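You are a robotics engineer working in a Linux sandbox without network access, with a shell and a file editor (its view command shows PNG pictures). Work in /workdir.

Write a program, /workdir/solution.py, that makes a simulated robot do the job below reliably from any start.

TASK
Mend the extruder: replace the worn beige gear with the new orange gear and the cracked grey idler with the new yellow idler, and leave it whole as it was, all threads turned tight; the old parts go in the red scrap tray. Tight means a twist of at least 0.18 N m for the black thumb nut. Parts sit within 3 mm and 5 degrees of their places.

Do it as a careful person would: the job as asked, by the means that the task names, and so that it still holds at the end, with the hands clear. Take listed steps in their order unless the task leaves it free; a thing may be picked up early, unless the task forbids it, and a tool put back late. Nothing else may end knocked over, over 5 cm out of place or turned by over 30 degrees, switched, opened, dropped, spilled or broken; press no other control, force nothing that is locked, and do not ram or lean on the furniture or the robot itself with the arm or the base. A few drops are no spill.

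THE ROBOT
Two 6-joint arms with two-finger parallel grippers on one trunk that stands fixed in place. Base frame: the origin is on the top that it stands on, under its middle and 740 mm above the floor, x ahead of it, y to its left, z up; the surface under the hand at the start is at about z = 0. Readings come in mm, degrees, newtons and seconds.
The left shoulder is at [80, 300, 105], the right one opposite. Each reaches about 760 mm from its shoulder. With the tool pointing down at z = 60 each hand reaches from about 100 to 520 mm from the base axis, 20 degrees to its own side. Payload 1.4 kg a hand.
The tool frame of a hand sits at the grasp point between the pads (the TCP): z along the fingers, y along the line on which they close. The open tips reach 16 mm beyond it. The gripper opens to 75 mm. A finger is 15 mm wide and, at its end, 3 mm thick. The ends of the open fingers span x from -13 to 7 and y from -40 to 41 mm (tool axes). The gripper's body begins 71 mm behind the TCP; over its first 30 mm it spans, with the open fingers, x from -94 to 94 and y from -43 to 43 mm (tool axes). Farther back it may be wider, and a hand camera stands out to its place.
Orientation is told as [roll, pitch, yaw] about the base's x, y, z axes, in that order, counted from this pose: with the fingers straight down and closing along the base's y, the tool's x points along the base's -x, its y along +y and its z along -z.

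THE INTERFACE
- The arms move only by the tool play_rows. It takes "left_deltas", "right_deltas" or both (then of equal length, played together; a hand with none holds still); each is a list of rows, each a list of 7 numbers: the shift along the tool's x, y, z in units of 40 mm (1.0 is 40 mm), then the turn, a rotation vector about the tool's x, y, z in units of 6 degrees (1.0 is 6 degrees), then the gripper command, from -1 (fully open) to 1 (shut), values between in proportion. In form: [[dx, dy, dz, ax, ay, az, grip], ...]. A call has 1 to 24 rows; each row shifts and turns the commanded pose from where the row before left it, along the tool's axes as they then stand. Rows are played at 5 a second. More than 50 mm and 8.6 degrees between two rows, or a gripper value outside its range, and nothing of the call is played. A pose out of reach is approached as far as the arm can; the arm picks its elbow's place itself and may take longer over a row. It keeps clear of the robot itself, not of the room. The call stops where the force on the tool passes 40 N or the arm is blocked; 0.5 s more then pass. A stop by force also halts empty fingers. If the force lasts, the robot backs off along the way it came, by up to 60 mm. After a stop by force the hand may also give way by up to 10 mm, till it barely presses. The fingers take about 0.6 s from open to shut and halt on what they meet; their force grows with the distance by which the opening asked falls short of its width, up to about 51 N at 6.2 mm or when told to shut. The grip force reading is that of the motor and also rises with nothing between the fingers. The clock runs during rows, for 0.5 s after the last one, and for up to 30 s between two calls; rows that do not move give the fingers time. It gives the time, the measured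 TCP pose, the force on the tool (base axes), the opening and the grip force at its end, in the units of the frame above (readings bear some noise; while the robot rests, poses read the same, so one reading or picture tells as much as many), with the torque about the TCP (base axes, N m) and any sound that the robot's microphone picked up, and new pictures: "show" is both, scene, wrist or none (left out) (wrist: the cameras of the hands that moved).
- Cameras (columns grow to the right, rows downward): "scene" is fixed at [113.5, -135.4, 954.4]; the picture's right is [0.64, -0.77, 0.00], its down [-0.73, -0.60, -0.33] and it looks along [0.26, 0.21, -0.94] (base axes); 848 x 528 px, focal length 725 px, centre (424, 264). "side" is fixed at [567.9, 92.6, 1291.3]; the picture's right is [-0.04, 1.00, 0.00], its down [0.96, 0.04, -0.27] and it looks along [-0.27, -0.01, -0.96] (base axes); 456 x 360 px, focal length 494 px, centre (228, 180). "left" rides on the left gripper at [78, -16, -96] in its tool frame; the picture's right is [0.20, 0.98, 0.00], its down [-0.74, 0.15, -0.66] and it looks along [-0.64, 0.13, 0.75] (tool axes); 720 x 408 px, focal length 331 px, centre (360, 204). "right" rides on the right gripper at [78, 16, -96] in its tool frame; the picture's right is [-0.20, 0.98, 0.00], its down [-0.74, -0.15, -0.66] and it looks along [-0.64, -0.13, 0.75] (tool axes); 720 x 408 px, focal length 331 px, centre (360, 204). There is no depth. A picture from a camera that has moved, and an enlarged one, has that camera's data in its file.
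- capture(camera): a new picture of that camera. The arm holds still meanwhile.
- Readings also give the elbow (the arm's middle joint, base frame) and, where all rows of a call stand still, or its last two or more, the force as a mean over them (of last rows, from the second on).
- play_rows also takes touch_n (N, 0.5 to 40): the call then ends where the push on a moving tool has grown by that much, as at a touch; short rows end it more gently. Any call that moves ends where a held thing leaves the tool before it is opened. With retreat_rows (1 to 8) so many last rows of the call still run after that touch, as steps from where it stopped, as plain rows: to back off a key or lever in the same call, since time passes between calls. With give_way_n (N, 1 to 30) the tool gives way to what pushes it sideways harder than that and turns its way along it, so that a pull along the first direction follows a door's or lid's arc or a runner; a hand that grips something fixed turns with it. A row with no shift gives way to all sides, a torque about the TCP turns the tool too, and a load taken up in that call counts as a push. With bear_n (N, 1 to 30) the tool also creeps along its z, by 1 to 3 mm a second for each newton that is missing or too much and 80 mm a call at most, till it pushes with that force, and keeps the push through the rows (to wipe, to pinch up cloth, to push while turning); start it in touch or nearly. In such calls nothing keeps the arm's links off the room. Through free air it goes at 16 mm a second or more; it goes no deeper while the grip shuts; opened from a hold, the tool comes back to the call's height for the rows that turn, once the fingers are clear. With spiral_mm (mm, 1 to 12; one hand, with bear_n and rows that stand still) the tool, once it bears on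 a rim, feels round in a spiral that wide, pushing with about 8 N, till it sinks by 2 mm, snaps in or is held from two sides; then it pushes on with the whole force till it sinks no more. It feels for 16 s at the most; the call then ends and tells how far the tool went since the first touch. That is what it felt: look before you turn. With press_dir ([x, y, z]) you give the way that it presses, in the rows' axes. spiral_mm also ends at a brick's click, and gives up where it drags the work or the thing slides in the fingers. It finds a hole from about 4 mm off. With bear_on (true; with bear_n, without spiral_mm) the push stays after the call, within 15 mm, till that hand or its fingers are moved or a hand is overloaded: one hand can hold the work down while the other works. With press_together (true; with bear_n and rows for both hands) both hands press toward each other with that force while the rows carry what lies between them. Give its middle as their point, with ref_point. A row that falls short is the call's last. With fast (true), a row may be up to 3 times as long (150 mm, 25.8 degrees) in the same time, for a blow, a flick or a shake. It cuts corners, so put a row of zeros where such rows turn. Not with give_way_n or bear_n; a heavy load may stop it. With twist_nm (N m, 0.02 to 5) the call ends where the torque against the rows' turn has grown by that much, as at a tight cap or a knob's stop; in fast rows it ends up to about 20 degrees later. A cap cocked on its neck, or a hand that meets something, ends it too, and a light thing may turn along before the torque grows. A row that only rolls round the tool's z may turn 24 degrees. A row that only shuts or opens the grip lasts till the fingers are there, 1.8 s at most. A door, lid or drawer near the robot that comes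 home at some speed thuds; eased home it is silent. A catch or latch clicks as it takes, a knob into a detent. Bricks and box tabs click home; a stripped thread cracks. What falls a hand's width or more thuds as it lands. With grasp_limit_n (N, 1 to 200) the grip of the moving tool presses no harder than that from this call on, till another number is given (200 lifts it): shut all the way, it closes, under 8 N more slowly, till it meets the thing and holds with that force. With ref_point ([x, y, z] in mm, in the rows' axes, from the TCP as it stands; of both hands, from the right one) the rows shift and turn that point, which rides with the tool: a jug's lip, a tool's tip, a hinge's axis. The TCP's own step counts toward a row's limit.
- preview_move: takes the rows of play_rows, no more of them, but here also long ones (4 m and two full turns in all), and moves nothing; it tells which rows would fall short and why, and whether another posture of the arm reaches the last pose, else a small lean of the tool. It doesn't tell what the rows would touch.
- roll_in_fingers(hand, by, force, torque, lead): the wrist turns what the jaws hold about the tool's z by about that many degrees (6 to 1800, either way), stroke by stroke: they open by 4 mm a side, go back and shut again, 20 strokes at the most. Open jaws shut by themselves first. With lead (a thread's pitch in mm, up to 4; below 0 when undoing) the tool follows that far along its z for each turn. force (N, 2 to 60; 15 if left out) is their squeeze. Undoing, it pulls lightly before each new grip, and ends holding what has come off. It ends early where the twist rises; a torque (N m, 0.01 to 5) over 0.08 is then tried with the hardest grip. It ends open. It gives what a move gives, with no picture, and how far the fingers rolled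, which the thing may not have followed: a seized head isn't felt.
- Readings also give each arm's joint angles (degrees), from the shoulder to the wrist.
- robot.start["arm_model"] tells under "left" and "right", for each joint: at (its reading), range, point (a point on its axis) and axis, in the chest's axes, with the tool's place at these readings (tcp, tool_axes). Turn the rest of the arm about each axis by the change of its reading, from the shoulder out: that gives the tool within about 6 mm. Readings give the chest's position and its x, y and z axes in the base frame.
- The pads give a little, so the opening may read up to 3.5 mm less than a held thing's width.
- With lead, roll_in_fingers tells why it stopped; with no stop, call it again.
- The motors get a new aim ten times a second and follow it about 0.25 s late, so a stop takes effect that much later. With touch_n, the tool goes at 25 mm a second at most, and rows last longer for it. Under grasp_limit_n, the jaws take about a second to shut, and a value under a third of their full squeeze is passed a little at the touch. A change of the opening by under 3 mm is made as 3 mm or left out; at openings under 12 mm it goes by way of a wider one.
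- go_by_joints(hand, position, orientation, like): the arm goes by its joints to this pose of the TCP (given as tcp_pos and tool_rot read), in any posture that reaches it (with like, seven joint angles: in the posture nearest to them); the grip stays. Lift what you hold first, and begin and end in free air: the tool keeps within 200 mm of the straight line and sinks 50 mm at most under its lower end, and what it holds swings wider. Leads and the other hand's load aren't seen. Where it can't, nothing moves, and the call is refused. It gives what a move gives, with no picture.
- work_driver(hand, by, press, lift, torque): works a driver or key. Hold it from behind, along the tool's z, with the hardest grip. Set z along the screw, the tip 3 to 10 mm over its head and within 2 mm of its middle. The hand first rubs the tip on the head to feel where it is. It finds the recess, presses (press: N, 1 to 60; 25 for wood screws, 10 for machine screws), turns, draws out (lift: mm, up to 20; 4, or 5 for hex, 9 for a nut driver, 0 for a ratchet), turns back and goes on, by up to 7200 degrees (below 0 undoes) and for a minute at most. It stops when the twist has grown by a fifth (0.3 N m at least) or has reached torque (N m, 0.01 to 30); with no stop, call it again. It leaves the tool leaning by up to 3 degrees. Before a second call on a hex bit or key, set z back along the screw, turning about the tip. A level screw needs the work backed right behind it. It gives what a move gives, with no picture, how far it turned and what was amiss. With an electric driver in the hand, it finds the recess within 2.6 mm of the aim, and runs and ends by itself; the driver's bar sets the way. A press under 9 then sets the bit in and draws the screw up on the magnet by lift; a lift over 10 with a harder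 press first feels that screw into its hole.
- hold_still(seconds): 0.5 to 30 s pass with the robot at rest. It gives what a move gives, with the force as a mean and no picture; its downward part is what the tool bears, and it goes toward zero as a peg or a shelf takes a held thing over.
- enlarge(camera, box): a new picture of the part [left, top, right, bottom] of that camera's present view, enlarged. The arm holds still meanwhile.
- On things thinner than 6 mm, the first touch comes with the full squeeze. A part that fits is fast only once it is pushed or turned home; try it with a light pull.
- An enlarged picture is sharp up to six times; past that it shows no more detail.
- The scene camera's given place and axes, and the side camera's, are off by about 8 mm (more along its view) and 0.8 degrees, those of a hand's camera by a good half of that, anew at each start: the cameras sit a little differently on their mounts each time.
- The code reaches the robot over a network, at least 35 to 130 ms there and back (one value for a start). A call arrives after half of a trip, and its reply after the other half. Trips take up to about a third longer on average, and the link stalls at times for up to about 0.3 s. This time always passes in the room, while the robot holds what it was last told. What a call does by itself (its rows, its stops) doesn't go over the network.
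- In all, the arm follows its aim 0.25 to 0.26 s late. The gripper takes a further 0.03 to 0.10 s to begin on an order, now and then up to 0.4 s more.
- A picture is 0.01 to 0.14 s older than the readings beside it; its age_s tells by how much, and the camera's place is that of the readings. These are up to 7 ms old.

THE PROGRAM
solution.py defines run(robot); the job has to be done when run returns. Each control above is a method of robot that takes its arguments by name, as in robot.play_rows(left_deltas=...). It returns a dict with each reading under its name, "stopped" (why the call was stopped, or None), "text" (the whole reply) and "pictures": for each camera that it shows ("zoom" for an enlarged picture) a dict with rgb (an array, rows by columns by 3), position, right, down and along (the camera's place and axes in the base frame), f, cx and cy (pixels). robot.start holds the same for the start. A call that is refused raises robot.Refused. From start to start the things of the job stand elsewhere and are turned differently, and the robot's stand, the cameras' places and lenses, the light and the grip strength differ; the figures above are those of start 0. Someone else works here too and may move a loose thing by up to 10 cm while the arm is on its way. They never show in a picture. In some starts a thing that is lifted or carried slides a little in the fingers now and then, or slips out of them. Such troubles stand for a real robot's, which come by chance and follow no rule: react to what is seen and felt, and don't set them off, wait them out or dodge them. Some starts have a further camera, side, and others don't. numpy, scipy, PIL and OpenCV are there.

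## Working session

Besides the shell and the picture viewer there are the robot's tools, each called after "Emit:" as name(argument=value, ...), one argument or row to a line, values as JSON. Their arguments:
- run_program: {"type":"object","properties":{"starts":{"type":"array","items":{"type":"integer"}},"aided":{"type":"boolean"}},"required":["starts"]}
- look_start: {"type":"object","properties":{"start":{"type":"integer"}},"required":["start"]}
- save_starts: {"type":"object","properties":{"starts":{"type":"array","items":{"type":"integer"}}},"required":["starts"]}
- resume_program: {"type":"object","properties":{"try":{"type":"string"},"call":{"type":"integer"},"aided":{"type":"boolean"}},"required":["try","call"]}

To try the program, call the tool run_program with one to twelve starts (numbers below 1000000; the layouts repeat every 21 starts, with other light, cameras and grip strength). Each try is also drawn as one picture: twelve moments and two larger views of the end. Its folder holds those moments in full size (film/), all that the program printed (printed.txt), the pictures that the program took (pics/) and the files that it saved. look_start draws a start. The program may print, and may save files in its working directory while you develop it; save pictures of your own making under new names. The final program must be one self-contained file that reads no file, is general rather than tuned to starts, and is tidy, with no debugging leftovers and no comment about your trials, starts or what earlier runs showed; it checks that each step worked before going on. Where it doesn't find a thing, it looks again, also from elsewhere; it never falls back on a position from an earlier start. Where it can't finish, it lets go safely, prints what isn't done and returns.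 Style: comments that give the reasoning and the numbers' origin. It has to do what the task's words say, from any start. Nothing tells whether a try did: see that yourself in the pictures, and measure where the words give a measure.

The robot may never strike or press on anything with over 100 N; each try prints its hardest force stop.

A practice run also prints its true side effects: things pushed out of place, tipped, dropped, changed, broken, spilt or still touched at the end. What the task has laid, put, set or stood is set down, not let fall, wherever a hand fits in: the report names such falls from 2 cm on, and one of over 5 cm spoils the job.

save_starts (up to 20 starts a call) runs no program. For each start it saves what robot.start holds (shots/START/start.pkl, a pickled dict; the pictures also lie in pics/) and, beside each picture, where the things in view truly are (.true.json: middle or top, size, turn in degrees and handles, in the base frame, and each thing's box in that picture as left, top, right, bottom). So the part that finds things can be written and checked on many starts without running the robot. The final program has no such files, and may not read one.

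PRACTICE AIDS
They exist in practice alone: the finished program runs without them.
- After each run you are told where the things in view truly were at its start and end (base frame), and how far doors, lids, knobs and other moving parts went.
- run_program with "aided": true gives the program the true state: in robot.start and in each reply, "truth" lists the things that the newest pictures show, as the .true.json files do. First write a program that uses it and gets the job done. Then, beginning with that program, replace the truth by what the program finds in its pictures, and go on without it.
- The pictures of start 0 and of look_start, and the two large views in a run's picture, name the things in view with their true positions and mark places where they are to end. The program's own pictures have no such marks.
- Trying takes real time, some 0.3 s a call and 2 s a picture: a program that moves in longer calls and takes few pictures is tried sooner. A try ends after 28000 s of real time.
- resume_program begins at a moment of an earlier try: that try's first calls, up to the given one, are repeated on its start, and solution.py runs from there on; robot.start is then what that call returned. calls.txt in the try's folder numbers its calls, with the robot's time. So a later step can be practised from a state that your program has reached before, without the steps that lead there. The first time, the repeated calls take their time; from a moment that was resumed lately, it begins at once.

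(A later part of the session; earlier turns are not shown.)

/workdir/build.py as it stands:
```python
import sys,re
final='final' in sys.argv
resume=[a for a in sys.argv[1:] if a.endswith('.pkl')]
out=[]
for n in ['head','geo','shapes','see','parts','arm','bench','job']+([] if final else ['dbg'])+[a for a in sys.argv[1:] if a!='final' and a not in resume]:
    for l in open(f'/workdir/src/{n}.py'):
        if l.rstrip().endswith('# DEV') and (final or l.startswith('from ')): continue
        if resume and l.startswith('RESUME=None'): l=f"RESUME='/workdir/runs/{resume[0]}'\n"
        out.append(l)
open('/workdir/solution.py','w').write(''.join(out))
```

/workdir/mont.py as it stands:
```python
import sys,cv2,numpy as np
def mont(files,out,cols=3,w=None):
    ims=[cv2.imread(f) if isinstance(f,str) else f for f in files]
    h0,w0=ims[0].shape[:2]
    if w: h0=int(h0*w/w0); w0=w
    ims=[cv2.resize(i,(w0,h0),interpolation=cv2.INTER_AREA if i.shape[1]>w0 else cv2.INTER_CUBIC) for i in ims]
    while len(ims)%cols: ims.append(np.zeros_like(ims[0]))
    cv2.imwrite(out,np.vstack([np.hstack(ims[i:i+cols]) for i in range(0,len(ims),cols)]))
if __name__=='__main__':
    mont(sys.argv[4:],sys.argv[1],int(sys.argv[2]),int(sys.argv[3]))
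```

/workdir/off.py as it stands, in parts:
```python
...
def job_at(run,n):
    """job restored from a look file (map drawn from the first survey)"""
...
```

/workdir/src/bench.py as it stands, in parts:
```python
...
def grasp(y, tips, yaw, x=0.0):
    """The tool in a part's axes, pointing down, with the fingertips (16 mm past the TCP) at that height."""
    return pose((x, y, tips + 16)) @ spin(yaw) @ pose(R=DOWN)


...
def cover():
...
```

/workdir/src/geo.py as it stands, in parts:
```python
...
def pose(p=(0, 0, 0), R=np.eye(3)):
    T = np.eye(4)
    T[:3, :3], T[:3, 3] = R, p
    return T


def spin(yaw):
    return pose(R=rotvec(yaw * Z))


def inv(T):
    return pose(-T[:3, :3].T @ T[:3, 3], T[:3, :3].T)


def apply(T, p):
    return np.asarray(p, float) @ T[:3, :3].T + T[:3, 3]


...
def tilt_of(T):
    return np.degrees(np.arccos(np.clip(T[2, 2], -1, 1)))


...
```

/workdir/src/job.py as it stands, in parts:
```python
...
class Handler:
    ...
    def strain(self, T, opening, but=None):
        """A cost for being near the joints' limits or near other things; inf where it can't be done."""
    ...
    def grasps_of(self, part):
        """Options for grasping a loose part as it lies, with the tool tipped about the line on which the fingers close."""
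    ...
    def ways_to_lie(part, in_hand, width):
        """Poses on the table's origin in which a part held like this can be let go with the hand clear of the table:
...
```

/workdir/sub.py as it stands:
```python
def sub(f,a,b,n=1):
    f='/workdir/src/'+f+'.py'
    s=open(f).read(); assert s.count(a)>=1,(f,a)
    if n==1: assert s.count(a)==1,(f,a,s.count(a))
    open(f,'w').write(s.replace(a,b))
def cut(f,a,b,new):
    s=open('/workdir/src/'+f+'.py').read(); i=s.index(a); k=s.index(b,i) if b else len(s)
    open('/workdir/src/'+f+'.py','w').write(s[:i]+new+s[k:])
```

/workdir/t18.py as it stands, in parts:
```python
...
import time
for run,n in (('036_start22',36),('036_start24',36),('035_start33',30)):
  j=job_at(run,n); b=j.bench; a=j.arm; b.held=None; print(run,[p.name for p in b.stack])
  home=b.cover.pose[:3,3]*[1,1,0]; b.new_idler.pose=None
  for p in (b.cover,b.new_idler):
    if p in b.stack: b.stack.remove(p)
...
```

```bash
cd /workdir && sed -i "s/(('036_start22',36),('036_start24',36),('035_start33',30))/(('036_start22',34),('036_start24',34),('035_start33',32))/" t18.py && python3 build.py && time timeout 560 python3 t18.py
```

```text
036_start22 ['new gear']
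cover 0: [G y-12 lean 172 tool 8] lay [134.   3.] tilt 180 tool 8 q [ 74.  16. 111.  47.  94.  26.] [G y-12 lean 172 tool 7] lay [134.   3.] tilt 180 tool 8 q [ 74.  16. 111.  47.  94.  26.] [G y-12 lean 172 tool 8] lay [134.   3.] tilt 180 tool 8 q [ 74.  16. 111.  47.  94.  26.]  5s
cover 90: [G y9 lean 165 tool 15] lay [435. 338.] tilt 180 tool 15 q [ -6.  23. 101.  42.  87. -12.] [G y9 lean 165 tool 15] lay [435. 338.] tilt 180 tool 15 q [ -6.  23. 101.  42.  87. -12.] [G y9 lean 165 tool 15] lay [435. 338.] tilt 180 tool 15 q [ -6.  23. 101.  42.  87. -12.]  3s
cover 180: [G y9 lean 165 tool 15] lay [435. 338.] tilt 180 tool 15 q [ -6.  23. 101.  42.  87. -12.] [G y9 lean 165 tool 15] lay [435. 338.] tilt 180 tool 15 q [ -6.  23. 101.  42.  87. -12.] [G y9 lean 165 tool 15] lay [435. 338.] tilt 180 tool 15 q [ -6.  23. 101.  42.  87. -12.]  3s
cover 270: [G y30 lean 158 tool 22] lay [110.  95.] tilt 180 tool 22 q [ 91. -17. 144.  54. 114.  94.] [G y-12 lean 172 tool 8] lay [134.   3.] tilt 180 tool 8 q [ 74.  16. 111.  47.  94.  26.] [G y-12 lean 172 tool 8] lay [134.   3.] tilt 180 tool 8 q [ 74.  16. 111.  47.  94.  26.]  4s
new idler 0: [G y-1 lean 142 tool 38] lay [410. 344.] tilt 175 tool 33 q [ -17.   27.   96.   67.   60. -107.] [G y1 lean 142 tool 37] lay [ 27. 141.] tilt 105 tool 38 q [ 69.  16. 130.  65.  69.  36.] [G y3 lean 53 tool 37] lay [140.  10.] tilt 35 tool 18 q [ 83.  32.  92.  71.  99. -23.]  4s
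new idler 90: [G y1 lean 158 tool 22] lay [410. 350.] tilt 180 tool 22 q [ -13.   24.  100.   62.   69. -101.] [G y1 lean 142 tool 38] lay [193. 111.] tilt 105 tool 37 q [ 72.   0. 131.  57. 128. 107.] [G y4 lean 98 tool 7] lay [138.   4.] tilt 90 tool 7 q [ 81.  25. 101.  61.  95. -26.]  4s
new idler 180: [G y1 lean 142 tool 38] lay [ 27. 141.] tilt 105 tool 38 q [ 69.  16. 130.  65.  69.  36.] [G y3 lean 52 tool 37] lay [140.  10.] tilt 35 tool 17 q [ 83.  32.  92.  71.  99. -23.] [G y-0 lean 0 tool 0] seat 2s
new idler 270: [G y-1 lean 158 tool 22] lay [425. 350.] tilt 180 tool 22 q [ -3.  23. 100.  55. 114.  89.] [G y1 lean 142 tool 38] lay [ 27. 141.] tilt 105 tool 37 q [ 69.  16. 130.  65.  69.  36.] [G y3 lean 52 tool 37] lay [140.  10.] tilt 35 tool 17 q [ 83.  32.  92.  71.  99. -23.]  4s
036_start24 ['new gear']
cover 0: [G y9 lean 165 tool 15] lay [100. 533.] tilt 180 tool 15 q [-81.  -1. 131.  58. 103. 108.] [G y9 lean 165 tool 15] lay [100. 533.] tilt 180 tool 15 q [-81.  -1. 131.  58. 103. 108.] [G y9 lean 165 tool 15] lay [100. 533.] tilt 180 tool 15 q [-81.  -1. 131.  58. 103. 108.]  3s
cover 90: [G y9 lean 165 tool 15] lay [100. 533.] tilt 180 tool 15 q [-81.  -1. 131.  58. 103. 108.] [G y9 lean 165 tool 15] lay [100. 533.] tilt 180 tool 15 q [-81.  -1. 131.  58. 103. 108.] [G y9 lean 165 tool 15] lay [100. 533.] tilt 180 tool 15 q [-81.  -1. 131.  58. 103. 108.]  3s
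cover 180: [G y-12 lean 172 tool 8] lay [101. 530.] tilt 180 tool 8 q [-74.   0. 129.  47.  84. -46.] [G y-12 lean 172 tool 8] lay [101. 530.] tilt 180 tool 8 q [-74.   0. 129.  47.  84. -46.] [G y-12 lean 172 tool 8] lay [101. 530.] tilt 180 tool 8 q [-74.   0. 129.  47.  84. -46.]  3s
cover 270: [G y9 lean 165 tool 15] lay [100. 533.] tilt 180 tool 15 q [-81.  -1. 131.  58. 103. 108.] [G y9 lean 165 tool 15] lay [100. 533.] tilt 180 tool 15 q [-81.  -1. 131.  58. 103. 108.] [G y9 lean 165 tool 15] lay [100. 533.] tilt 180 tool 15 q [-81.  -1. 131.  58. 103. 108.]  3s
new idler 0: [G y1 lean 142 tool 38] lay [ 27. 549.] tilt 105 tool 38 q [-65.  12. 134.  48. 125. -73.] [G y3 lean 52 tool 37] lay [ 93. 520.] tilt 20 tool 32 q [-67.  -1. 132.  59. 120. 103.] [G y-0 lean 0 tool 0] seat 2s
new idler 90: [G y1 lean 142 tool 38] lay [397. 408.] tilt 100 tool 42 q [ -5.  30.  96.  70. 129. 109.] [G y3 lean 52 tool 38] lay [ 79. 520.] tilt 30 tool 22 q [-59.   4. 134.  53. 110. -69.] [G y-0 lean 0 tool 0] seat 2s
new idler 180: [G y1 lean 150 tool 30] lay [398. 408.] tilt 105 tool 45 q [ -4.  31.  95.  72. 132. 111.] [G y3 lean 52 tool 37] lay [ 79. 520.] tilt 30 tool 23 q [-59.   4. 134.  53. 110. -69.] [G y0 lean 0 tool 0] seat 2s
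new idler 270: [G y1 lean 142 tool 38] lay [ 27. 549.] tilt 105 tool 38 q [-65.  12. 134.  48. 125. -73.] [G y3 lean 52 tool 37] lay [ 93. 520.] tilt 20 tool 32 q [-67.  -1. 132.  59. 120. 103.] [G y-0 lean 0 tool 0] seat 2s
035_start33 ['new gear']
cover 0: [G y9 lean 165 tool 15] lay [380. 225.] tilt 180 tool 15 q [ 14.  15. 111.  50.  74. -73.] [G y9 lean 165 tool 15] lay [380. 225.] tilt 180 tool 15 q [ 14.  15. 111.  50.  74. -73.] [G y9 lean 165 tool 15] lay [380. 225.] tilt 180 tool 15 q [ 14.  15. 111.  50.  74. -73.]  3s
cover 90: [G y-12 lean 172 tool 8] lay [377. 226.] tilt 180 tool 8 q [  8.  16. 110.  52.  95.  80.] [G y9 lean 165 tool 15] lay [380. 225.] tilt 180 tool 15 q [ 14.  15. 111.  50.  74. -73.] [G y9 lean 165 tool 15] lay [380. 225.] tilt 180 tool 15 q [ 14.  15. 111.  50.  74. -73.]  3s
cover 180: [G y9 lean 165 tool 15] lay [380. 225.] tilt 180 tool 15 q [ 14.  15. 111.  50.  74. -73.] [G y9 lean 165 tool 15] lay [380. 225.] tilt 180 tool 15 q [ 14.  15. 111.  50.  74. -73.] [G y9 lean 165 tool 15] lay [380. 225.] tilt 180 tool 15 q [ 14.  15. 111.  50.  74. -73.]  3s
cover 270: [G y9 lean 165 tool 15] lay [380. 225.] tilt 180 tool 15 q [ 14.  15. 111.  50.  74. -73.] [G y9 lean 165 tool 15] lay [380. 225.] tilt 180 tool 15 q [ 14.  15. 111.  50.  74. -73.] [G y9 lean 165 tool 15] lay [380. 225.] tilt 180 tool 15 q [ 14.  15. 111.  50.  74. -73.]  3s
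new idler 0: [G y1 lean 150 tool 30] lay [395. 317.] tilt 105 tool 45 q [ 12.  24. 105.  63. 132. 110.] [G y3 lean 52 tool 37] lay [395. 205.] tilt 35 tool 17 q [ 31.  24. 105.  55. 105. -76.] [G y0 lean 0 tool 0] seat 2s
new idler 90: [G y-1 lean 142 tool 38] lay [395. 305.] tilt 180 tool 38 q [ 12.  23. 105.  62. 125. 107.] [G y1 lean 143 tool 37] lay [407. 123.] tilt 105 tool 38 q [ 46.  47.  76.  74. 121. -56.] [G y4 lean 75 tool 15] lay [410. 130.] tilt 35 tool 40 q [ 45.  48.  77.  75. 124. -56.]  2s
new idler 180: [G y1 lean 142 tool 38] lay [407. 123.] tilt 105 tool 38 q [ 46.  47.  76.  74. 121. -56.] [G y4 lean 75 tool 15] lay [410. 130.] tilt 35 tool 40 q [ 45.  48.  77.  75. 124. -56.] [G y-0 lean 0 tool 0] seat 1s
new idler 270: [G y1 lean 142 tool 38] lay [407. 123.] tilt 105 tool 38 q [ 46.  47.  76.  74. 121. -56.] [G y4 lean 75 tool 15] lay [410. 130.] tilt 35 tool 40 q [ 45.  48.  77.  75. 124. -56.] [G y-0 lean 0 tool 0] seat 2s
real	1m10.888s
user	1m11.397s
sys	0m0.501s
```

```bash
cd /workdir && cat > t19.py <<'E'
from off import *
j=job_at('035_start33',32); b=j.bench; a=j.arm; b.held=None
home=b.cover.pose[:3,3]*[1,1,0]; b.new_idler.pose=None; p=b.cover
for yaw in (0,90):
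    p.pose=pose(home)@spin(yaw)@p.turned_over; p.tumbled=True
    for o in sorted(j.grasps_of(p),key=lambda o:o[0]):
        if abs(apply(o[3],16*Z)[1]+46)<8:
            print(yaw,round(o[0]),apply(o[3],16*Z),f'lean {180-tilt_of(o[3]):.0f}',o[3][:3,2],'strain',j.strain(o[1],o[2],p),sorted({w[0] for w in j.ways_to_lie(p,inv(o[3]),o[4])}))
E
python3 t19.py
```

```text
0 167 [ -0.   -45.94   5.99] lean 172 [-0.    0.13  0.99] strain 7.773436418392212 [180]
0 167 [ -0.   -46.06   5.99] lean 172 [-0.   -0.13  0.99] strain 2.0984378147018643 [180]
0 168 [  0.   -46.06   5.93] lean 172 [ 0.   -0.13  0.99] strain 2.044667451161046 [180]
0 168 [  0.   -45.94   5.93] lean 172 [0.   0.13 0.99] strain 2.056793398154426 [180]
0 168 [  0.  -46.    6.8] lean 180 [ 0. -0.  1.] strain 3.8799163970647275 [180]
0 168 [  0.  -46.    6.8] lean 180 [0. 0. 1.] strain 2.088156294604762 [180]
90 167 [ -0.   -45.94   5.99] lean 172 [-0.    0.13  0.99] strain inf [180]
90 167 [ -0.   -46.06   5.99] lean 172 [-0.   -0.13  0.99] strain inf [180]
90 168 [  0.   -46.06   5.93] lean 172 [ 0.   -0.13  0.99] strain inf [180]
90 168 [  0.   -45.94   5.93] lean 172 [0.   0.13 0.99] strain inf [180]
90 168 [  0.  -46.    6.8] lean 180 [ 0. -0.  1.] strain inf [180]
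90 168 [  0.  -46.    6.8] lean 180 [0. 0. 1.] strain inf [180]
```

```bash
cd /workdir && python3 - <<'E'
from sub import sub
sub('bench',"grasps += [(grasp(-46, 1.5, yaw), 28, 12) for yaw in (-90, 90)]","grasps += [(grasp(-46, -1, yaw), 28, 12) for yaw in (-90, 90)]")
E
python3 build.py && python3 t19.py | head -24; sed -i 's/for p in (b.cover,b.new_idler)/for p in (b.cover,)/' t18.py; python3 t18.py
```

```text
0 72 [ -0.   -45.98   3.03] lean 142 [-0.    0.61  0.79] strain inf [0, 180]
0 72 [  0.   -46.21   2.72] lean 142 [0.   0.61 0.79] strain inf [0, 180]
0 73 [ -0.  -45.6   3.7] lean 150 [-0.    0.5   0.87] strain inf [0, 180]
0 74 [  0.   -45.74   3.45] lean 150 [0.   0.5  0.87] strain inf [0, 180]
0 162 [ -0.   -46.02   3.03] lean 142 [-0.   -0.61  0.79] strain 2.0322177370165186 [180]
0 163 [ -0.  -46.4   3.7] lean 150 [-0.   -0.5   0.87] strain 2.078911929908395 [180]
0 164 [  0.   -46.26   3.45] lean 150 [ 0.   -0.5   0.87] strain 2.0580001797286585 [180]
0 164 [ -0.   -45.41   4.43] lean 158 [-0.    0.38  0.92] strain inf [180]
0 164 [ -0.   -46.59   4.43] lean 158 [-0.   -0.38  0.92] strain 1.9918761773390157 [180]
0 164 [  0.   -46.51   4.24] lean 158 [ 0.   -0.38  0.92] strain 1.9809778798230757 [180]
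0 164 [  0.   -45.49   4.24] lean 158 [0.   0.38 0.92] strain 1.9374249401378423 [180]
0 165 [ -0.   -45.41   5.2 ] lean 165 [-0.    0.26  0.97] strain inf [180]
0 165 [ -0.   -46.59   5.2 ] lean 165 [-0.   -0.26  0.97] strain 2.058092862720417 [180]
0 165 [  0.   -46.55   5.07] lean 165 [ 0.   -0.26  0.97] strain 2.0212902453226516 [180]
0 165 [  0.   -45.45   5.07] lean 165 [0.   0.26 0.97] strain 2.076782792981843 [180]
0 166 [ -0.   -45.61   5.99] lean 172 [-0.    0.13  0.99] strain 7.724731079604072 [180]
0 166 [ -0.   -46.39   5.99] lean 172 [-0.   -0.13  0.99] strain 2.0983099807795873 [180]
0 166 [  0.   -46.39   5.93] lean 172 [ 0.   -0.13  0.99] strain 2.044539617238769 [180]
0 166 [  0.   -45.61   5.93] lean 172 [0.   0.13 0.99] strain 2.0566655642321487 [180]
0 167 [  0.  -46.    6.8] lean 180 [ 0. -0.  1.] strain 3.8799163970647275 [180]
0 167 [  0.  -46.    6.8] lean 180 [0. 0. 1.] strain 2.088156294604762 [180]
90 72 [ -0.   -45.98   3.03] lean 142 [-0.    0.61  0.79] strain inf [0, 180]
90 72 [  0.   -46.21   2.72] lean 142 [0.   0.61 0.79] strain inf [0, 180]
90 73 [ -0.  -45.6   3.7] lean 150 [-0.    0.5   0.87] strain inf [0, 180]
036_start22 ['new gear']
cover 0: [G y-12 lean 172 tool 8] lay [134.   3.] tilt 180 tool 8 q [ 74.  16. 111.  47.  94.  26.] [G y-12 lean 172 tool 7] lay [134.   3.] tilt 180 tool 8 q [ 74.  16. 111.  47.  94.  26.] [G y-12 lean 172 tool 8] lay [134.   3.] tilt 180 tool 8 q [ 74.  16. 111.  47.  94.  26.]  5s
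cover 90: [G y9 lean 165 tool 15] lay [435. 338.] tilt 180 tool 15 q [ -6.  23. 101.  42.  87. -12.] [G y-46 lean 142 tool 38] lay [199. 145.] tilt 75 tool 68 q [106.  15. 140.  71. 148. -36.] [G y10 lean 15 tool 15] seat 3s
cover 180: [G y-46 lean 150 tool 30] lay [199. 145.] tilt 75 tool 75 q [106.  25. 139.  75. 152. -25.] [G y10 lean 15 tool 15] seat 1s
cover 270: [G y30 lean 158 tool 22] lay [110.  95.] tilt 180 tool 22 q [ 91. -17. 144.  54. 114.  94.] [G y-46 lean 142 tool 38] lay [101. 108.] tilt 180 tool 37 q [ 70. -21. 150.  30.  59. -51.] [G y-12 lean 173 tool 7] lay [134.   3.] tilt 180 tool 7 q [ 74.  16. 111.  47.  94.  26.]  4s
036_start24 ['new gear']
cover 0: [G y9 lean 165 tool 15] lay [100. 533.] tilt 180 tool 15 q [-81.  -1. 131.  58. 103. 108.] [G y-46 lean 150 tool 30] lay [ 91. 533.] tilt 165 tool 15 q [-112.    8.  120.   62.   76.   56.] [G y-46 lean 142 tool 38] lay [440. 296.] tilt 75 tool 68 q [ -24.   25.   97.   70.   22. -103.]  5s
cover 90: [G y-46 lean 142 tool 38] lay [440. 296.] tilt 75 tool 68 q [ -24.   25.   97.   70.   22. -103.] [G y9 lean 0 tool 0] seat 3s
cover 180: [G y-12 lean 172 tool 8] lay [101. 530.] tilt 180 tool 8 q [-74.   0. 129.  47.  84. -46.] [G y-46 lean 150 tool 30] lay [ 91. 533.] tilt 165 tool 15 q [-112.    8.  120.   62.   76.   56.] [G y-46 lean 142 tool 37] lay [440. 296.] tilt 75 tool 68 q [ -24.   25.   97.   70.   22. -103.]  5s
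cover 270: [G y-46 lean 142 tool 38] lay [440. 296.] tilt 75 tool 68 q [ -24.   25.   97.   70.   22. -103.] [G y9 lean 0 tool 0] seat 3s
035_start33 ['new gear']
cover 0: [G y9 lean 165 tool 15] lay [380. 225.] tilt 180 tool 15 q [ 14.  15. 111.  50.  74. -73.] [G y-46 lean 142 tool 38] lay [380. 206.] tilt 75 tool 68 q [-18.  35. 105.  76.  26.  53.] [G y9 lean 0 tool 0] seat 2s
cover 90: [G y-46 lean 142 tool 38] lay [380. 270.] tilt 175 tool 32 q [  8.  17. 110.  58. 120. 102.] [G y-46 lean 142 tool 38] lay [380. 206.] tilt 75 tool 68 q [-18.  35. 105.  76.  26.  53.] [G y9 lean 0 tool 0] seat 2s
cover 180: [G y-46 lean 142 tool 38] lay [380. 206.] tilt 75 tool 68 q [-18.  35. 105.  76.  26.  53.] [G y9 lean 0 tool 0] seat 2s
cover 270: [G y-46 lean 142 tool 38] lay [380. 206.] tilt 75 tool 68 q [-18.  35. 105.  76.  26.  53.] [G y9 lean 0 tool 0] seat 2s
```

```bash
cd /workdir && for r in 034_start6 034_start8; do echo == $r; grep -E "CHECKPOINT|DROPPED|TROUBLE|PLAN" runs/$r/log.txt | cut -c1-150 | sed 's/real.*//' | head -40; done
```

```text
== 034_start6
PLAN [('cover', 26), ('new gear', 26), ('new idler', 42), ('cover', 39)]
CHECKPOINT call 35 t 54.20 stack ['old gear', 'old idler', 'cover', 'thumb nut'] held None 
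CHECKPOINT call 117 t 224.20 stack ['old gear', 'old idler', 'cover'] held thumb nut 
CHECKPOINT call 132 t 250.50 stack ['old gear', 'old idler', 'cover'] held None 
CHECKPOINT call 147 t 272.10 stack ['old gear', 'old idler'] held cover 
DROPPED ('cover', 26) tcp [177.29 116.22 155.84]
TROUBLE it slipped out of the fingers
CHECKPOINT call 152 t 278.50 stack ['old gear', 'old idler'] held cover 
CHECKPOINT call 182 t 324.20 stack ['old gear', 'old idler'] held None 
CHECKPOINT call 197 t 346.70 stack ['old gear'] held old idler 
CHECKPOINT call 213 t 367.40 stack ['old gear'] held None 
CHECKPOINT call 228 t 391.50 stack [] held old gear 
CHECKPOINT call 242 t 412.20 stack [] held None 
CHECKPOINT call 271 t 450.50 stack [] held new gear 
DROPPED ('new gear', 26) tcp [270.57 369.87 152.79]
TROUBLE it slipped out of the fingers
CHECKPOINT call 273 t 455.40 stack [] held new gear 
CHECKPOINT call 302 t 497.30 stack [] held None 
CHECKPOINT call 328 t 526.80 stack [] held new gear 
CHECKPOINT call 353 t 567.50 stack ['new gear'] held None 
CHECKPOINT call 379 t 606.70 stack ['new gear'] held new idler 
DROPPED ('new idler', 42) tcp [274.82 360.99 161.17]
TROUBLE it slipped out of the fingers
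CHECKPOINT call 381 t 613.90 stack ['new gear'] held new idler 
CHECKPOINT call 395 t 628.30 stack ['new gear'] held None 
CHECKPOINT call 419 t 660.10 stack ['new gear'] held new idler 
CHECKPOINT call 454 t 708.00 stack ['new gear', 'new idler'] held None 
TROUBLE the cover was not found
CHECKPOINT call 505 t 783.90 stack ['new gear', 'new idler'] held None 
TROUBLE the cover was not found
CHECKPOINT call 548 t 851.20 stack ['new gear', 'new idler'] held None 
TROUBLE the cover was not found
CHECKPOINT call 591 t 918.00 stack ['new gear', 'new idler'] held None 
TROUBLE the cover was not found
CHECKPOINT call 634 t 985.90 stack ['new gear', 'new idler'] held None 
TROUBLE the cover was not found
CHECKPOINT call 677 t 1053.10 stack ['new gear', 'new idler'] held None 
TROUBLE the cover was not found
CHECKPOINT call 720 t 1118.10 stack ['new gear', 'new idler'] held None 
TROUBLE the cover was not found
== 034_start8
PLAN [('old gear', 41), ('new gear', 48), ('new idler', 22), ('cover', 31)]
CHECKPOINT call 36 t 56.70 stack ['old gear', 'old idler', 'cover', 'thumb nut'] held None 
CHECKPOINT call 123 t 232.80 stack ['old gear', 'old idler', 'cover'] held thumb nut 
CHECKPOINT call 135 t 253.40 stack ['old gear', 'old idler', 'cover'] held None 
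CHECKPOINT call 151 t 277.00 stack ['old gear', 'old idler'] held cover 
CHECKPOINT call 164 t 295.00 stack ['old gear', 'old idler'] held None 
CHECKPOINT call 180 t 320.20 stack ['old gear'] held old idler 
CHECKPOINT call 202 t 347.10 stack ['old gear'] held None 
CHECKPOINT call 217 t 371.40 stack [] held old gear 
DROPPED ('old gear', 41) tcp [242.91 -77.31 138.07]
TROUBLE it slipped out of the fingers
CHECKPOINT call 223 t 379.70 stack [] held old gear 
CHECKPOINT call 263 t 431.70 stack [] held old gear 
CHECKPOINT call 278 t 450.60 stack [] held None 
TROUBLE the new gear is not where it was
CHECKPOINT call 295 t 473.20 stack [] held None 
CHECKPOINT call 323 t 510.30 stack [] held new gear 
DROPPED ('new gear', 48) tcp [224.87  80.62 129.31]
TROUBLE it slipped out of the fingers
CHECKPOINT call 330 t 521.80 stack [] held new gear 
CHECKPOINT call 339 t 531.30 stack ['new gear'] held None 
CHECKPOINT call 354 t 553.40 stack [] held new gear 
CHECKPOINT call 373 t 579.60 stack ['new gear'] held None 
CHECKPOINT call 402 t 618.50 stack ['new gear'] held new idler 
DROPPED ('new idler', 22) tcp [213.04 166.22 163.37]
TROUBLE it slipped out of the fingers
CHECKPOINT call 404 t 621.70 stack ['new gear'] held new idler 
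CHECKPOINT call 411 t 629.10 stack ['new gear'] held None 
TROUBLE the arm was stopped (stopped in row 13 (left hand): the force on the tool passed its limit at 43 N (the readings are from after the stop); the
CHECKPOINT call 435 t 666.50 stack ['new gear'] held None 
TROUBLE the fingers did not close on the new idler
CHECKPOINT call 463 t 703.70 stack ['new gear'] held None 
TROUBLE the arm was stopped (stopped in row 1 (left hand): the force on the tool passed its limit at 43 N (the readings are from after the stop); the 
CHECKPOINT call 464 t 704.50 stack ['new gear'] held None 
CHECKPOINT call 498 t 749.90 stack ['new gear'] held new idler 
CHECKPOINT call 519 t 769.50 stack ['new gear'] held None 
CHECKPOINT call 544 t 800.30 stack ['new gear'] held new idler 
CHECKPOINT call 556 t 818.80 stack ['new gear'] held None 
CHECKPOINT call 579 t 852.40 stack ['new gear'] held new idler 
CHECKPOINT call 601 t 884.90 stack ['new gear', 'new idler'] held None 
```

```bash
cd /workdir && grep -E "CHECKPOINT|DROPPED|TROUBLE|PLAN" runs/034_start8/log.txt | cut -c1-150 | sed 's/real.*//' | sed -n 41,60p; python3 build.py 034_start6/ck381.pkl; grep -n -A30 "CHECKPOINT call 381" runs/034_start6/log.txt | grep -E "truth|LOOK|down on" | cut -c1-160
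```

```text
CHECKPOINT call 624 t 916.40 stack ['new gear', 'new idler'] held cover 
DROPPED ('cover', 31) tcp [225.74  89.73 154.15]
TROUBLE it slipped out of the fingers
CHECKPOINT call 626 t 921.50 stack ['new gear', 'new idler'] held cover 
CHECKPOINT call 663 t 974.70 stack ['new gear', 'new idler'] held None 
CHECKPOINT call 690 t 1008.60 stack ['new gear', 'new idler'] held cover 
CHECKPOINT call 707 t 1032.80 stack ['new gear', 'new idler', 'cover'] held None 
CHECKPOINT call 731 t 1064.40 stack ['new gear', 'new idler', 'cover'] held thumb nut 
CHECKPOINT call 745 t 1082.30 stack ['new gear', 'new idler', 'cover', 'thumb nut'] held None 
CHECKPOINT call 836 t 1274.70 stack ['new gear', 'new idler', 'cover', 'thumb nut'] held None 
1321-  truth yellow idler [283.0, 514.0, 12.0] -169.00 180
1322-  truth extruder cover [247.0, 167.0, 19.0] -90.00 13
1323-  truth worn beige gear [249.0, 188.0, 30.0] -87.00 13
1325-  truth yellow idler [283.0, 514.0, 12.0] -169.00 180
1326-  truth extruder cover [247.0, 167.0, 19.0] -90.00 13
1327-  truth worn beige gear [249.0, 188.0, 30.0] -87.00 13
1329-  truth yellow idler [283.0, 514.0, 12.0] -169.00 180
1330-  truth extruder cover [247.0, 167.0, 19.0] -90.00 13
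1331-  truth worn beige gear [249.0, 188.0, 30.0] -87.00 13
1333-  truth yellow idler [283.0, 514.0, 12.0] -169.00 180
1334-  truth extruder cover [247.0, 167.0, 19.0] -90.00 13
1335-  truth worn beige gear [249.0, 188.0, 30.0] -87.00 13
1337-  truth yellow idler [283.0, 514.0, 12.0] -169.00 180
1338-  truth extruder cover [247.0, 167.0, 19.0] -90.00 13
1339-  truth worn beige gear [249.0, 188.0, 30.0] -87.00 13
1341-  truth yellow idler [283.0, 514.0, 12.0] -169.00 180
1342-  truth extruder cover [247.0, 167.0, 19.0] -90.00 13
1343-  truth worn beige gear [249.0, 188.0, 30.0] -87.00 13
1344-  truth yellow idler [283.0, 514.0, 12.0] -169.00 180
1345-  truth extruder cover [247.0, 167.0, 19.0] -90.00 13
1346-  truth worn beige gear [249.0, 188.0, 30.0] -87.00 13
1347-LOOK 53 t 620.90 tcp [280.98 322.21 128.53]
```

```bash
cd /workdir && cat > src/exp.py <<'E'
_restore=restore
def restore(job):
    job=_restore(job); n=len(job.bench.stack); count=[0]
    _step=job.step
    def step():
        count[0]+=1
        if len(job.bench.stack)>n or count[0]>14: raise SystemExit
        _step()
    job.step=step
    return job
E
python3 build.py 034_start6/ck381.pkl exp
```

```text
(no output)
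```

Emit:
resume_program(
  try="034_start6",
  call=381,
  aided=true,
)

```text
start 6: the program ran to its end; ended at 1008 s after 295 calls; force stops 0; side effects: none; picture: runs/038_start6/film.png
truly, at the start (base frame, mm): orange gear middle [181.0, 498.0, 19.0], turned -18.0 degrees; yellow idler middle [419.0, 384.0, 6.0], turned 80.0 degrees; extruder cover middle [280.0, 320.0, 84.0], turned -90.0 degrees; black thumb nut middle [280.0, 330.0, 94.0], turned -90.0 degrees; worn beige gear middle [280.0, 330.0, 67.0], turned -90.0 degrees; cracked grey idler middle [280.0, 355.0, 73.0], turned -90.0 degrees; red scrap tray top [295.0, 172.0, 4.0], turned -90.0 degrees; black terminal plug middle [354.0, -308.0, 18.0], turned -90.0 degrees; motor pinion middle [280.0, 295.0, 60.0], turned to 0.0 degrees (shut 0.0, open 360.0); green terminal plug middle [312.0, -282.0, 18.0], turned -90.0 degrees; orange terminal plug middle [312.0, -334.0, 18.0], turned -90.0 degrees; plug holder middle [290.0, -308.0, 8.0], turned -90.0 degrees; grey relay middle [268.0, -282.0, 23.0], turned -90.0 degrees; memory stick middle [268.0, -334.0, 28.0], turned -90.0 degrees; red scrap tray middle [295.0, 172.0, 12.0], turned -90.0 degrees; fan bridge middle [425.0, -130.0, 23.0], turned -90.0 degrees
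truly, at the end (base frame, mm): orange gear middle [280.0, 330.0, 67.0], turned -153.0 degrees; yellow idler middle [280.0, 355.0, 73.0], turned -90.0 degrees; extruder cover middle [247.0, 167.0, 19.0], turned -90.0 degrees; black thumb nut middle [423.0, 303.0, 7.0], turned 157.0 degrees; worn beige gear middle [249.0, 188.0, 30.0], turned -87.0 degrees; cracked grey idler middle [317.0, 165.0, 10.0], turned -91.0 degrees; red scrap tray top [295.0, 172.0, 4.0], turned -90.0 degrees; motor pinion middle [280.0, 295.0, 60.0], turned to 0.0 degrees (shut 0.0, open 360.0); black terminal plug middle [354.0, -308.0, 18.0], turned -90.0 degrees; green terminal plug middle [312.0, -282.0, 18.0], turned -90.0 degrees; orange terminal plug middle [312.0, -334.0, 18.0], turned -90.0 degrees; plug holder middle [290.0, -308.0, 8.0], turned -90.0 degrees; grey relay middle [268.0, -282.0, 23.0], turned -90.0 degrees; memory stick middle [268.0, -334.0, 28.0], turned -90.0 degrees; spares board middle [283.0, 510.0, 11.0], turned -90.0 degrees; fan bridge middle [425.0, -130.0, 23.0], turned -90.0 degrees
truly, parts that move: motor pinion turns from 0 (shut) to 360 (open) degrees: 0 at the start, 0 to 0 on the way, 0 at the end
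Trouble: the new idler can not be lined up with its seat
Trouble: the fingers do not get down to the new idler
```

```bash
cd /workdir && cat > lg2.sh <<'E'
#!/bin/bash
# lg2.sh RUN PARTWORD
grep -E "CHECKPOINT|TROUBLE|down on|sight|^grasp|aside|in hand|seated|DROPPED|LOOK|width|set down|truth.*$2" runs/$1/log.txt | sed 's/real.*//' | awk '/truth/{t=$0; next} {if(t!=""&&t!=last){print t; last=t}; t=""; print}' | cut -c1-170
E
chmod +x lg2.sh; ./lg2.sh 038_start6 yellow
```

```text
  truth yellow idler [283.0, 514.0, 12.0] -169.00 180
LOOK 53 t 624.00 tcp [280.84 354.35 116.41]
  in hand new idler 0.24 [ 1.17  0.02 18.34] [-0.12  2.26  0.12]
TROUBLE the new idler can not be lined up with its seat 
CHECKPOINT call 388 t 624.00 stack ['new gear'] held new idler 
LOOK 54 t 634.20 tcp [280.52 327.   132.18]
  seated new idler False
LOOK 55 t 641.20 tcp [280.66 351.14 133.99]
down on new idler 0.00 [280.8  354.75   0.  ] [-0.83  0.  ]
LOOK 56 t 653.40 tcp [280.45 350.75 133.64]
down on new idler 0.00 [280.8  354.75  -0.  ] [-0.83  0.  ]
LOOK 57 t 665.00 tcp [ 39.78 507.87 229.09]
LOOK 58 t 667.50 tcp [145.23 491.65 227.53]
LOOK 59 t 670.00 tcp [229.67 421.78 228.77]
LOOK 60 t 672.40 tcp [268.59 319.56 228.47]
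LOOK 61 t 674.90 tcp [250.31 212.12 229.75]
LOOK 62 t 677.40 tcp [179.68 129.81 231.04]
sight new idler 0.62 [282.85 510.75  11.55] [96.22 14.6 ]
LOOK 63 t 693.00 tcp [288.94 511.01 136.05]
down on new idler 0.56 [290.62 509.68   6.5 ] [-79.98   2.01]
LOOK 64 t 693.00 tcp [288.94 511.01 136.05]
down on, closer 0.80 [290.11 510.08  19.89] 179.48
grasp new idler 104.82 [-0.   -8.95 -4.67] lean 142.50 tool 37.50
LOOK 65 t 710.00 tcp [266.65 505.1   43.17]
LOOK 66 t 712.90 tcp [269.82 507.75  46.36]
  truth yellow idler [284.0, 516.0, 12.0] -170.00 180
  width 65.00
  truth yellow idler [279.0, 510.0, 139.0] -170.00 177
LOOK 67 t 726.10 tcp [282.3  505.47 156.97]
  in hand new idler 0.75 [-1.3   0.04 11.18] [  -0.   -140.49   -0.42]
CHECKPOINT call 459 t 726.10 stack ['new gear'] held new idler 
aside new idler 62.18 [ 54.6  139.37  10.38] 40.06 tilt 100.00 tool 40.49 9933
  truth yellow idler [54.0, 138.0, 140.0] 103.00 131
LOOK 68 t 735.70 tcp [ 59.54 130.23 157.56]
  truth yellow idler [54.0, 150.0, 16.0] 133.00 104
  set down 10.20 8.20
  truth yellow idler [55.0, 148.0, 13.0] -49.00 90
CHECKPOINT call 476 t 748.10 stack ['new gear'] held None 
LOOK 69 t 758.20 tcp [ 49.93 144.24 134.31]
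down on new idler 0.63 [ 54.97 138.31  11.67] [41.74 89.7 ]
LOOK 70 t 758.20 tcp [ 49.93 144.24 134.31]
down on, closer 0.76 [ 54.38 138.25  12.05] 89.63
grasp new idler 80.33 [  0. -12.   7.] lean 90.00 tool 1.99
LOOK 71 t 769.20 tcp [ 51.76 143.89  49.35]
  truth yellow idler [55.0, 147.0, 13.0] -140.00 90
  width 65.20
  truth yellow idler [54.0, 148.0, 142.0] -71.00 89
LOOK 72 t 781.10 tcp [ 50.68 147.55 155.39]
  in hand new idler 0.76 [-8.55 -0.02 13.99] [  0.59 -89.04   0.01]
CHECKPOINT call 509 t 781.10 stack ['new gear'] held new idler 
aside new idler 49.25 [101.37 518.71   8.01] 78.56 tilt 90.00 tool 1.03 19611
  truth yellow idler [88.0, 515.0, 142.0] 133.00 91
LOOK 73 t 791.20 tcp [ 88.81 513.36 153.97]
  truth yellow idler [94.0, 520.0, 14.0] 178.00 92
  set down 4.67 2.67
  truth yellow idler [94.0, 520.0, 14.0] -178.00 91
  set down 8.56 2.55
  truth yellow idler [93.0, 518.0, 13.0] -98.00 90
CHECKPOINT call 523 t 804.00 stack ['new gear'] held None 
  truth yellow idler [93.0, 518.0, 13.0] -10.00 90
LOOK 74 t 814.50 tcp [ 96.   519.63 133.98]
down on new idler 0.83 [100.98 515.41  10.59] [78.87 86.2 ]
LOOK 75 t 814.50 tcp [ 96.   519.63 133.98]
down on, closer 0.82 [ 87.61 521.06   5.06] 94.10
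grasp new idler 30.73 [ -0.   -10.44  13.03] lean 60.00 tool 34.24
LOOK 76 t 827.30 tcp [115.16 514.39  35.99]
grasp new idler 31.45 [  0.   -10.88  13.28] lean 60.00 tool 31.28
LOOK 77 t 840.30 tcp [ 72.43 517.9   40.68]
LOOK 78 t 843.20 tcp [ 77.13 520.09  44.93]
grasp new idler 28.99 [ 0.   -9.76 14.49] lean 52.50 tool 38.23
LOOK 79 t 856.20 tcp [118.3  512.75  42.01]
grasp new idler 29.93 [-0.   -9.94 14.63] lean 52.50 tool 37.31
LOOK 80 t 869.60 tcp [ 70.33 520.14  41.8 ]
TROUBLE the fingers do not get down to the new idler 
CHECKPOINT call 576 t 875.60 stack ['new gear'] held None 
LOOK 81 t 886.10 tcp [ 95.21 516.94 132.95]
down on new idler 0.79 [ 88.27 518.22  10.32] [-99.17  93.12]
LOOK 82 t 886.10 tcp [ 95.21 516.94 132.95]
down on, closer 0.82 [ 87.74 521.23   4.42] 93.96
grasp new idler 30.76 [  0.   -10.54  13.08] lean 60.00 tool 34.15
LOOK 83 t 899.40 tcp [115.58 514.21  35.7 ]
LOOK 84 t 902.60 tcp [110.12 512.54  43.57]
grasp new idler 30.07 [  0.   -10.39  13.  ] lean 60.00 tool 30.42
LOOK 85 t 918.70 tcp [ 74.04 520.99  42.54]
LOOK 86 t 921.50 tcp [ 79.21 518.62  44.91]
  truth yellow idler [94.0, 518.0, 13.0] -49.00 90
  width 65.20
  truth yellow idler [93.0, 514.0, 146.0] -88.00 89
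LOOK 87 t 933.60 tcp [ 90.72 511.56 155.84]
  in hand new idler 0.76 [-6.28 -0.03 16.05] [ -0.   -59.91   0.14]
CHECKPOINT call 620 t 933.60 stack ['new gear'] held new idler 
aside new idler 15.98 [ 94.66 520.08   4.63] 79.29 tilt 35.00 tool 24.91 6542
  truth yellow idler [91.0, 518.0, 141.0] -10.00 39
LOOK 88 t 938.80 tcp [ 93.01 514.67 153.15]
  truth yellow idler [93.0, 521.0, 13.0] -10.00 37
  set down 4.61 2.61
  truth yellow idler [91.0, 521.0, 13.0] -11.00 37
  set down 8.34 2.26
CHECKPOINT call 633 t 952.00 stack ['new gear'] held None 
LOOK 89 t 960.70 tcp [ 96.89 519.69 134.61]
down on new idler 0.86 [ 92.52 519.09   2.38] [77.47  1.65]
LOOK 90 t 960.70 tcp [ 96.89 519.69 134.61]
down on, closer 0.84 [ 92.24 519.03   2.79] 1.70
grasp new idler 0.00 [ 0.  0. 19.] lean 0.00 tool 0.00
LOOK 91 t 971.00 tcp [ 92.48 518.09  46.1 ]
  width 65.20
  truth yellow idler [94.0, 515.0, 140.0] -12.00 2
LOOK 92 t 983.00 tcp [ 91.08 513.02 156.52]
  in hand new idler 0.78 [-1.2   0.03 19.67] [-0.01 -0.76  0.22]
CHECKPOINT call 658 t 983.00 stack ['new gear'] held new idler 
  truth yellow idler [281.0, 355.0, 103.0] -89.00 1
LOOK 93 t 990.70 tcp [282.38 356.03 117.17]
  in hand new idler 0.72 [-1.23  0.01 19.77] [ 0.28 -0.27  0.37]
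  truth yellow idler [280.0, 355.0, 102.0] -90.00 1
LOOK 94 t 993.60 tcp [280.93 355.52 115.96]
  in hand new idler 0.75 [-1.16 -0.04 19.68] [ 0.48 -0.38  0.45]
  truth yellow idler [280.0, 355.0, 73.0] -90.00 1
LOOK 95 t 1007.40 tcp [278.49 355.65  99.04]
  seated new idler [-0.05  0.09  0.19 -0.15  0.37 -0.07]
CHECKPOINT call 676 t 1007.40 stack ['new gear', 'new idler'] held None 
```

```bash
cd /workdir && sed -n '/LOOK 75/,/LOOK 81/p' runs/038_start6/log.txt | grep -E "LOOK|fit|grasp|TROUBLE|miss" | cut -c1-170; python3 ov.py 038_start6 76 77 79 80 >/dev/null
```

```text
LOOK 75 t 814.50 tcp [ 96.   519.63 133.98]
  fit 75 new idler q 0.78 n 524 match 0.94 area 1824 [ 2.02  4.76  0.62  0.45  0.47 -2.47]
  fit 75 new idler q 0.82 n 538 match 0.95 area 1792 [-2.74  6.53 -0.76 -0.29  0.63  2.69]
grasp new idler 30.73 [ -0.   -10.44  13.03] lean 60.00 tool 34.24
  miss [ 0.03 -0.63 -0.94 -0.11 -0.1  -0.14]
LOOK 76 t 827.30 tcp [115.16 514.39  35.99]
  fit 76 new idler q 0.41 n 458 match 0.82 area 5597 [ 2.91 -4.84 -2.04  5.83 -4.16  0.73]
  fit 76 new idler q 0.47 n 424 match 0.82 area 5669 [-2.96 -5.23  1.12 -5.16  0.39 -1.07]
grasp new idler 31.45 [  0.   -10.88  13.28] lean 60.00 tool 31.28
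  miss [-1.03  0.83  0.63  0.12 -0.28  0.25]
LOOK 77 t 840.30 tcp [ 72.43 517.9   40.68]
  fit 77 new idler q 0.89 n 428 match 0.64 area 3773 [ 1.09 -2.39 -1.98  2.29 -1.13  3.98]
  fit 77 new idler q 0.88 n 408 match 0.65 area 3763 [-1.06 -2.19  1.98 -2.55 -1.11 -4.23]
  miss [ 0.39  0.08  0.45 -0.17  0.38 -0.21]
LOOK 78 t 843.20 tcp [ 77.13 520.09  44.93]
  fit 78 new idler q 0.83 n 460 match 0.80 area 3508 [-0.38  0.11 -0.16 -0.43  0.07  0.73]
  fit 78 new idler q 0.84 n 470 match 0.80 area 3501 [ 0.35  0.34  0.14  0.51  0.06 -1.24]
grasp new idler 28.99 [ 0.   -9.76 14.49] lean 52.50 tool 38.23
  miss [-0.5  -0.17 -0.7   0.25  0.22 -0.15]
LOOK 79 t 856.20 tcp [118.3  512.75  42.01]
  fit 79 new idler q 0.61 n 456 match 0.88 area 5452 [ 1.2   0.39 -2.4   0.67  1.37  1.2 ]
  fit 79 new idler q 0.79 n 424 match 0.87 area 5476 [-1.11  0.42  2.39 -0.52  0.34 -0.99]
grasp new idler 29.93 [-0.   -9.94 14.63] lean 52.50 tool 37.31
  miss [ 0.84  0.12  0.06 -0.26  0.08 -0.27]
LOOK 80 t 869.60 tcp [ 70.33 520.14  41.8 ]
  fit 80 new idler q 0.79 n 494 match 0.76 area 3536 [ 0.54  3.09 -3.35 -2.64 -0.24  4.76]
  fit 80 new idler q 0.72 n 506 match 0.80 area 3308 [-1.42  4.22  3.25  3.86 -0.43 -0.12]
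TROUBLE the fingers do not get down to the new idler 
LOOK 81 t 886.10 tcp [ 95.21 516.94 132.95]
```

View /workdir/v/m1.png

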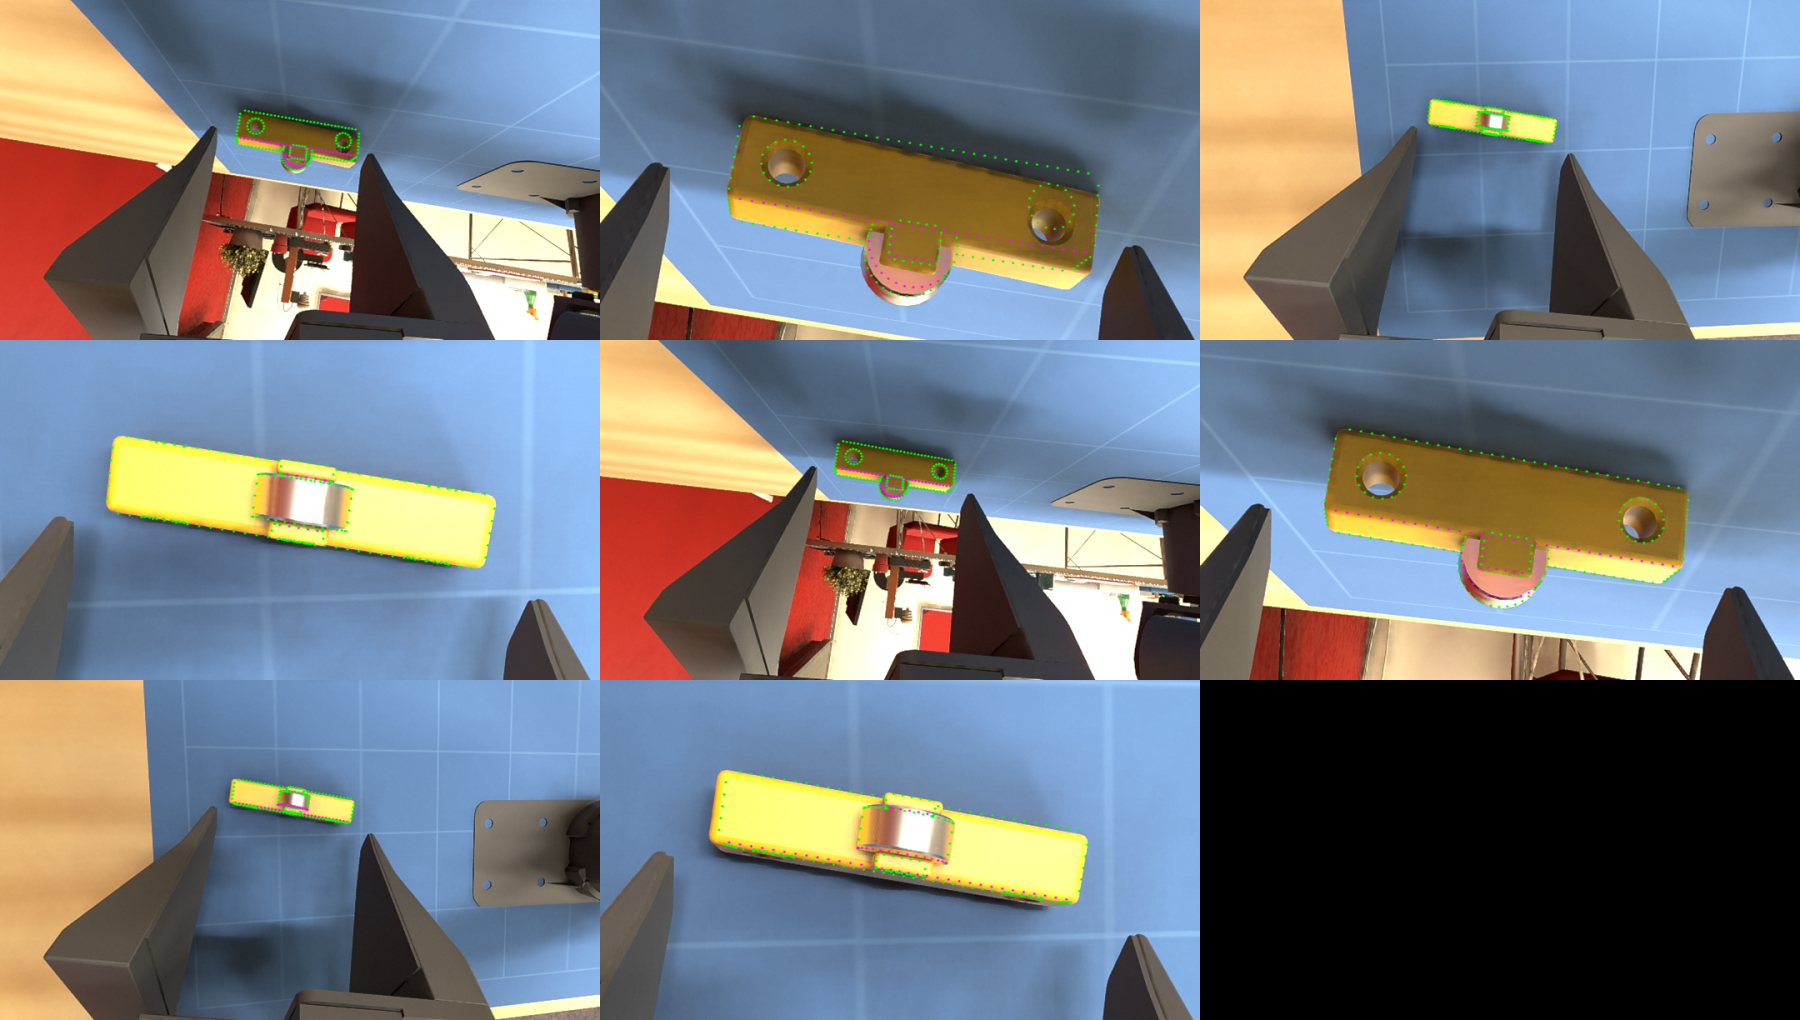

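```bash
cd /workdir && grep -E "fit .* new idler" runs/038_start6/log.txt | awk '{printf "%s:%s ", $2,$6} END{print ""}'; sed -n '/LOOK 80/,/LOOK 81/p' runs/038_start6/log.txt | grep -v truth | cut -c1-200 | head
```

```text
53:0.17 53:0.18 53:0.21 53:0.21 53:0.24 54:0.11 54:0.11 54:0.13 55:0.00 56:0.00 63:0.69 63:0.74 63:0.76 63:0.74 63:0.59 63:0.69 63:0.56 63:0.62 63:0.63 63:0.70 63:0.72 63:0.74 63:0.67 63:0.70 63:0.63 63:0.61 63:0.55 64:0.70 64:0.80 65:0.75 65:0.61 66:0.75 66:0.58 67:0.75 67:0.63 69:0.76 69:0.78 69:0.74 69:0.54 69:0.51 69:0.48 69:0.48 69:0.74 69:0.50 69:0.47 69:0.47 69:0.68 69:0.73 69:0.73 69:0.75 69:0.43 69:0.58 70:0.76 70:0.63 71:0.81 71:0.70 72:0.76 72:0.60 74:0.92 74:0.93 74:0.94 74:0.94 74:0.94 74:0.92 74:0.45 74:0.36 74:0.94 74:0.91 74:0.39 74:0.94 74:0.92 74:0.94 74:0.41 74:0.34 74:0.93 75:0.78 75:0.82 76:0.41 76:0.47 77:0.89 77:0.88 78:0.83 78:0.84 79:0.61 79:0.79 80:0.79 80:0.72 81:0.93 81:0.94 81:0.93 81:0.93 81:0.92 81:0.93 81:0.51 81:0.39 81:0.94 81:0.42 81:0.94 81:0.93 81:0.94 81:0.93 81:0.41 81:0.49 81:0.91 82:0.82 82:0.75 83:0.58 83:0.40 84:0.58 84:0.79 85:0.83 85:0.63 86:0.80 86:0.62 87:0.76 87:0.58 89:0.94 89:0.95 89:0.68 89:0.94 89:0.55 89:0.64 89:0.71 89:0.80 89:0.58 89:0.43 89:0.93 89:0.66 89:0.63 89:0.76 89:0.97 89:0.59 89:0.92 90:0.84 90:0.68 91:0.81 91:0.63 92:0.78 92:0.65 93:0.72 93:0.61 94:0.75 94:0.59 95:0.84 95:0.85 95:0.39 
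LOOK 80 t 869.60 tcp [ 70.33 520.14  41.8 ]
  fit 80 new idler q 0.79 n 494 match 0.76 area 3536 [ 0.54  3.09 -3.35 -2.64 -0.24  4.76]
  fit 80 new idler q 0.72 n 506 match 0.80 area 3308 [-1.42  4.22  3.25  3.86 -0.43 -0.12]
  play 21 [-1.82 -2.19 -2.54  3.43  0.18 -1.25] [-8.3, -2.2, 15.7] 0.68 74.50 None 
  play 2 [-0.   -0.19 -0.12  0.2   0.03  0.14] [-1.3, -0.8, 2.0] 0.15 75.00 None 
TROUBLE the fingers do not get down to the new idler 
CHECKPOINT call 576 t 875.60 stack ['new gear'] held None real 729.13
  play 10 [ 0.78  0.5   0.52 -0.56  1.15  1.2 ] [0.7, 1.4, -2.8] -0.03 75.00 None 
  resync [ 0.39  0.46  0.57 -0.18  1.03  0.65] None 
  play 15 [-0.28  0.57  1.44  0.24 -0.58  0.65] [-0.8, -0.4, -4.2] 0.05 75.00 None 
```

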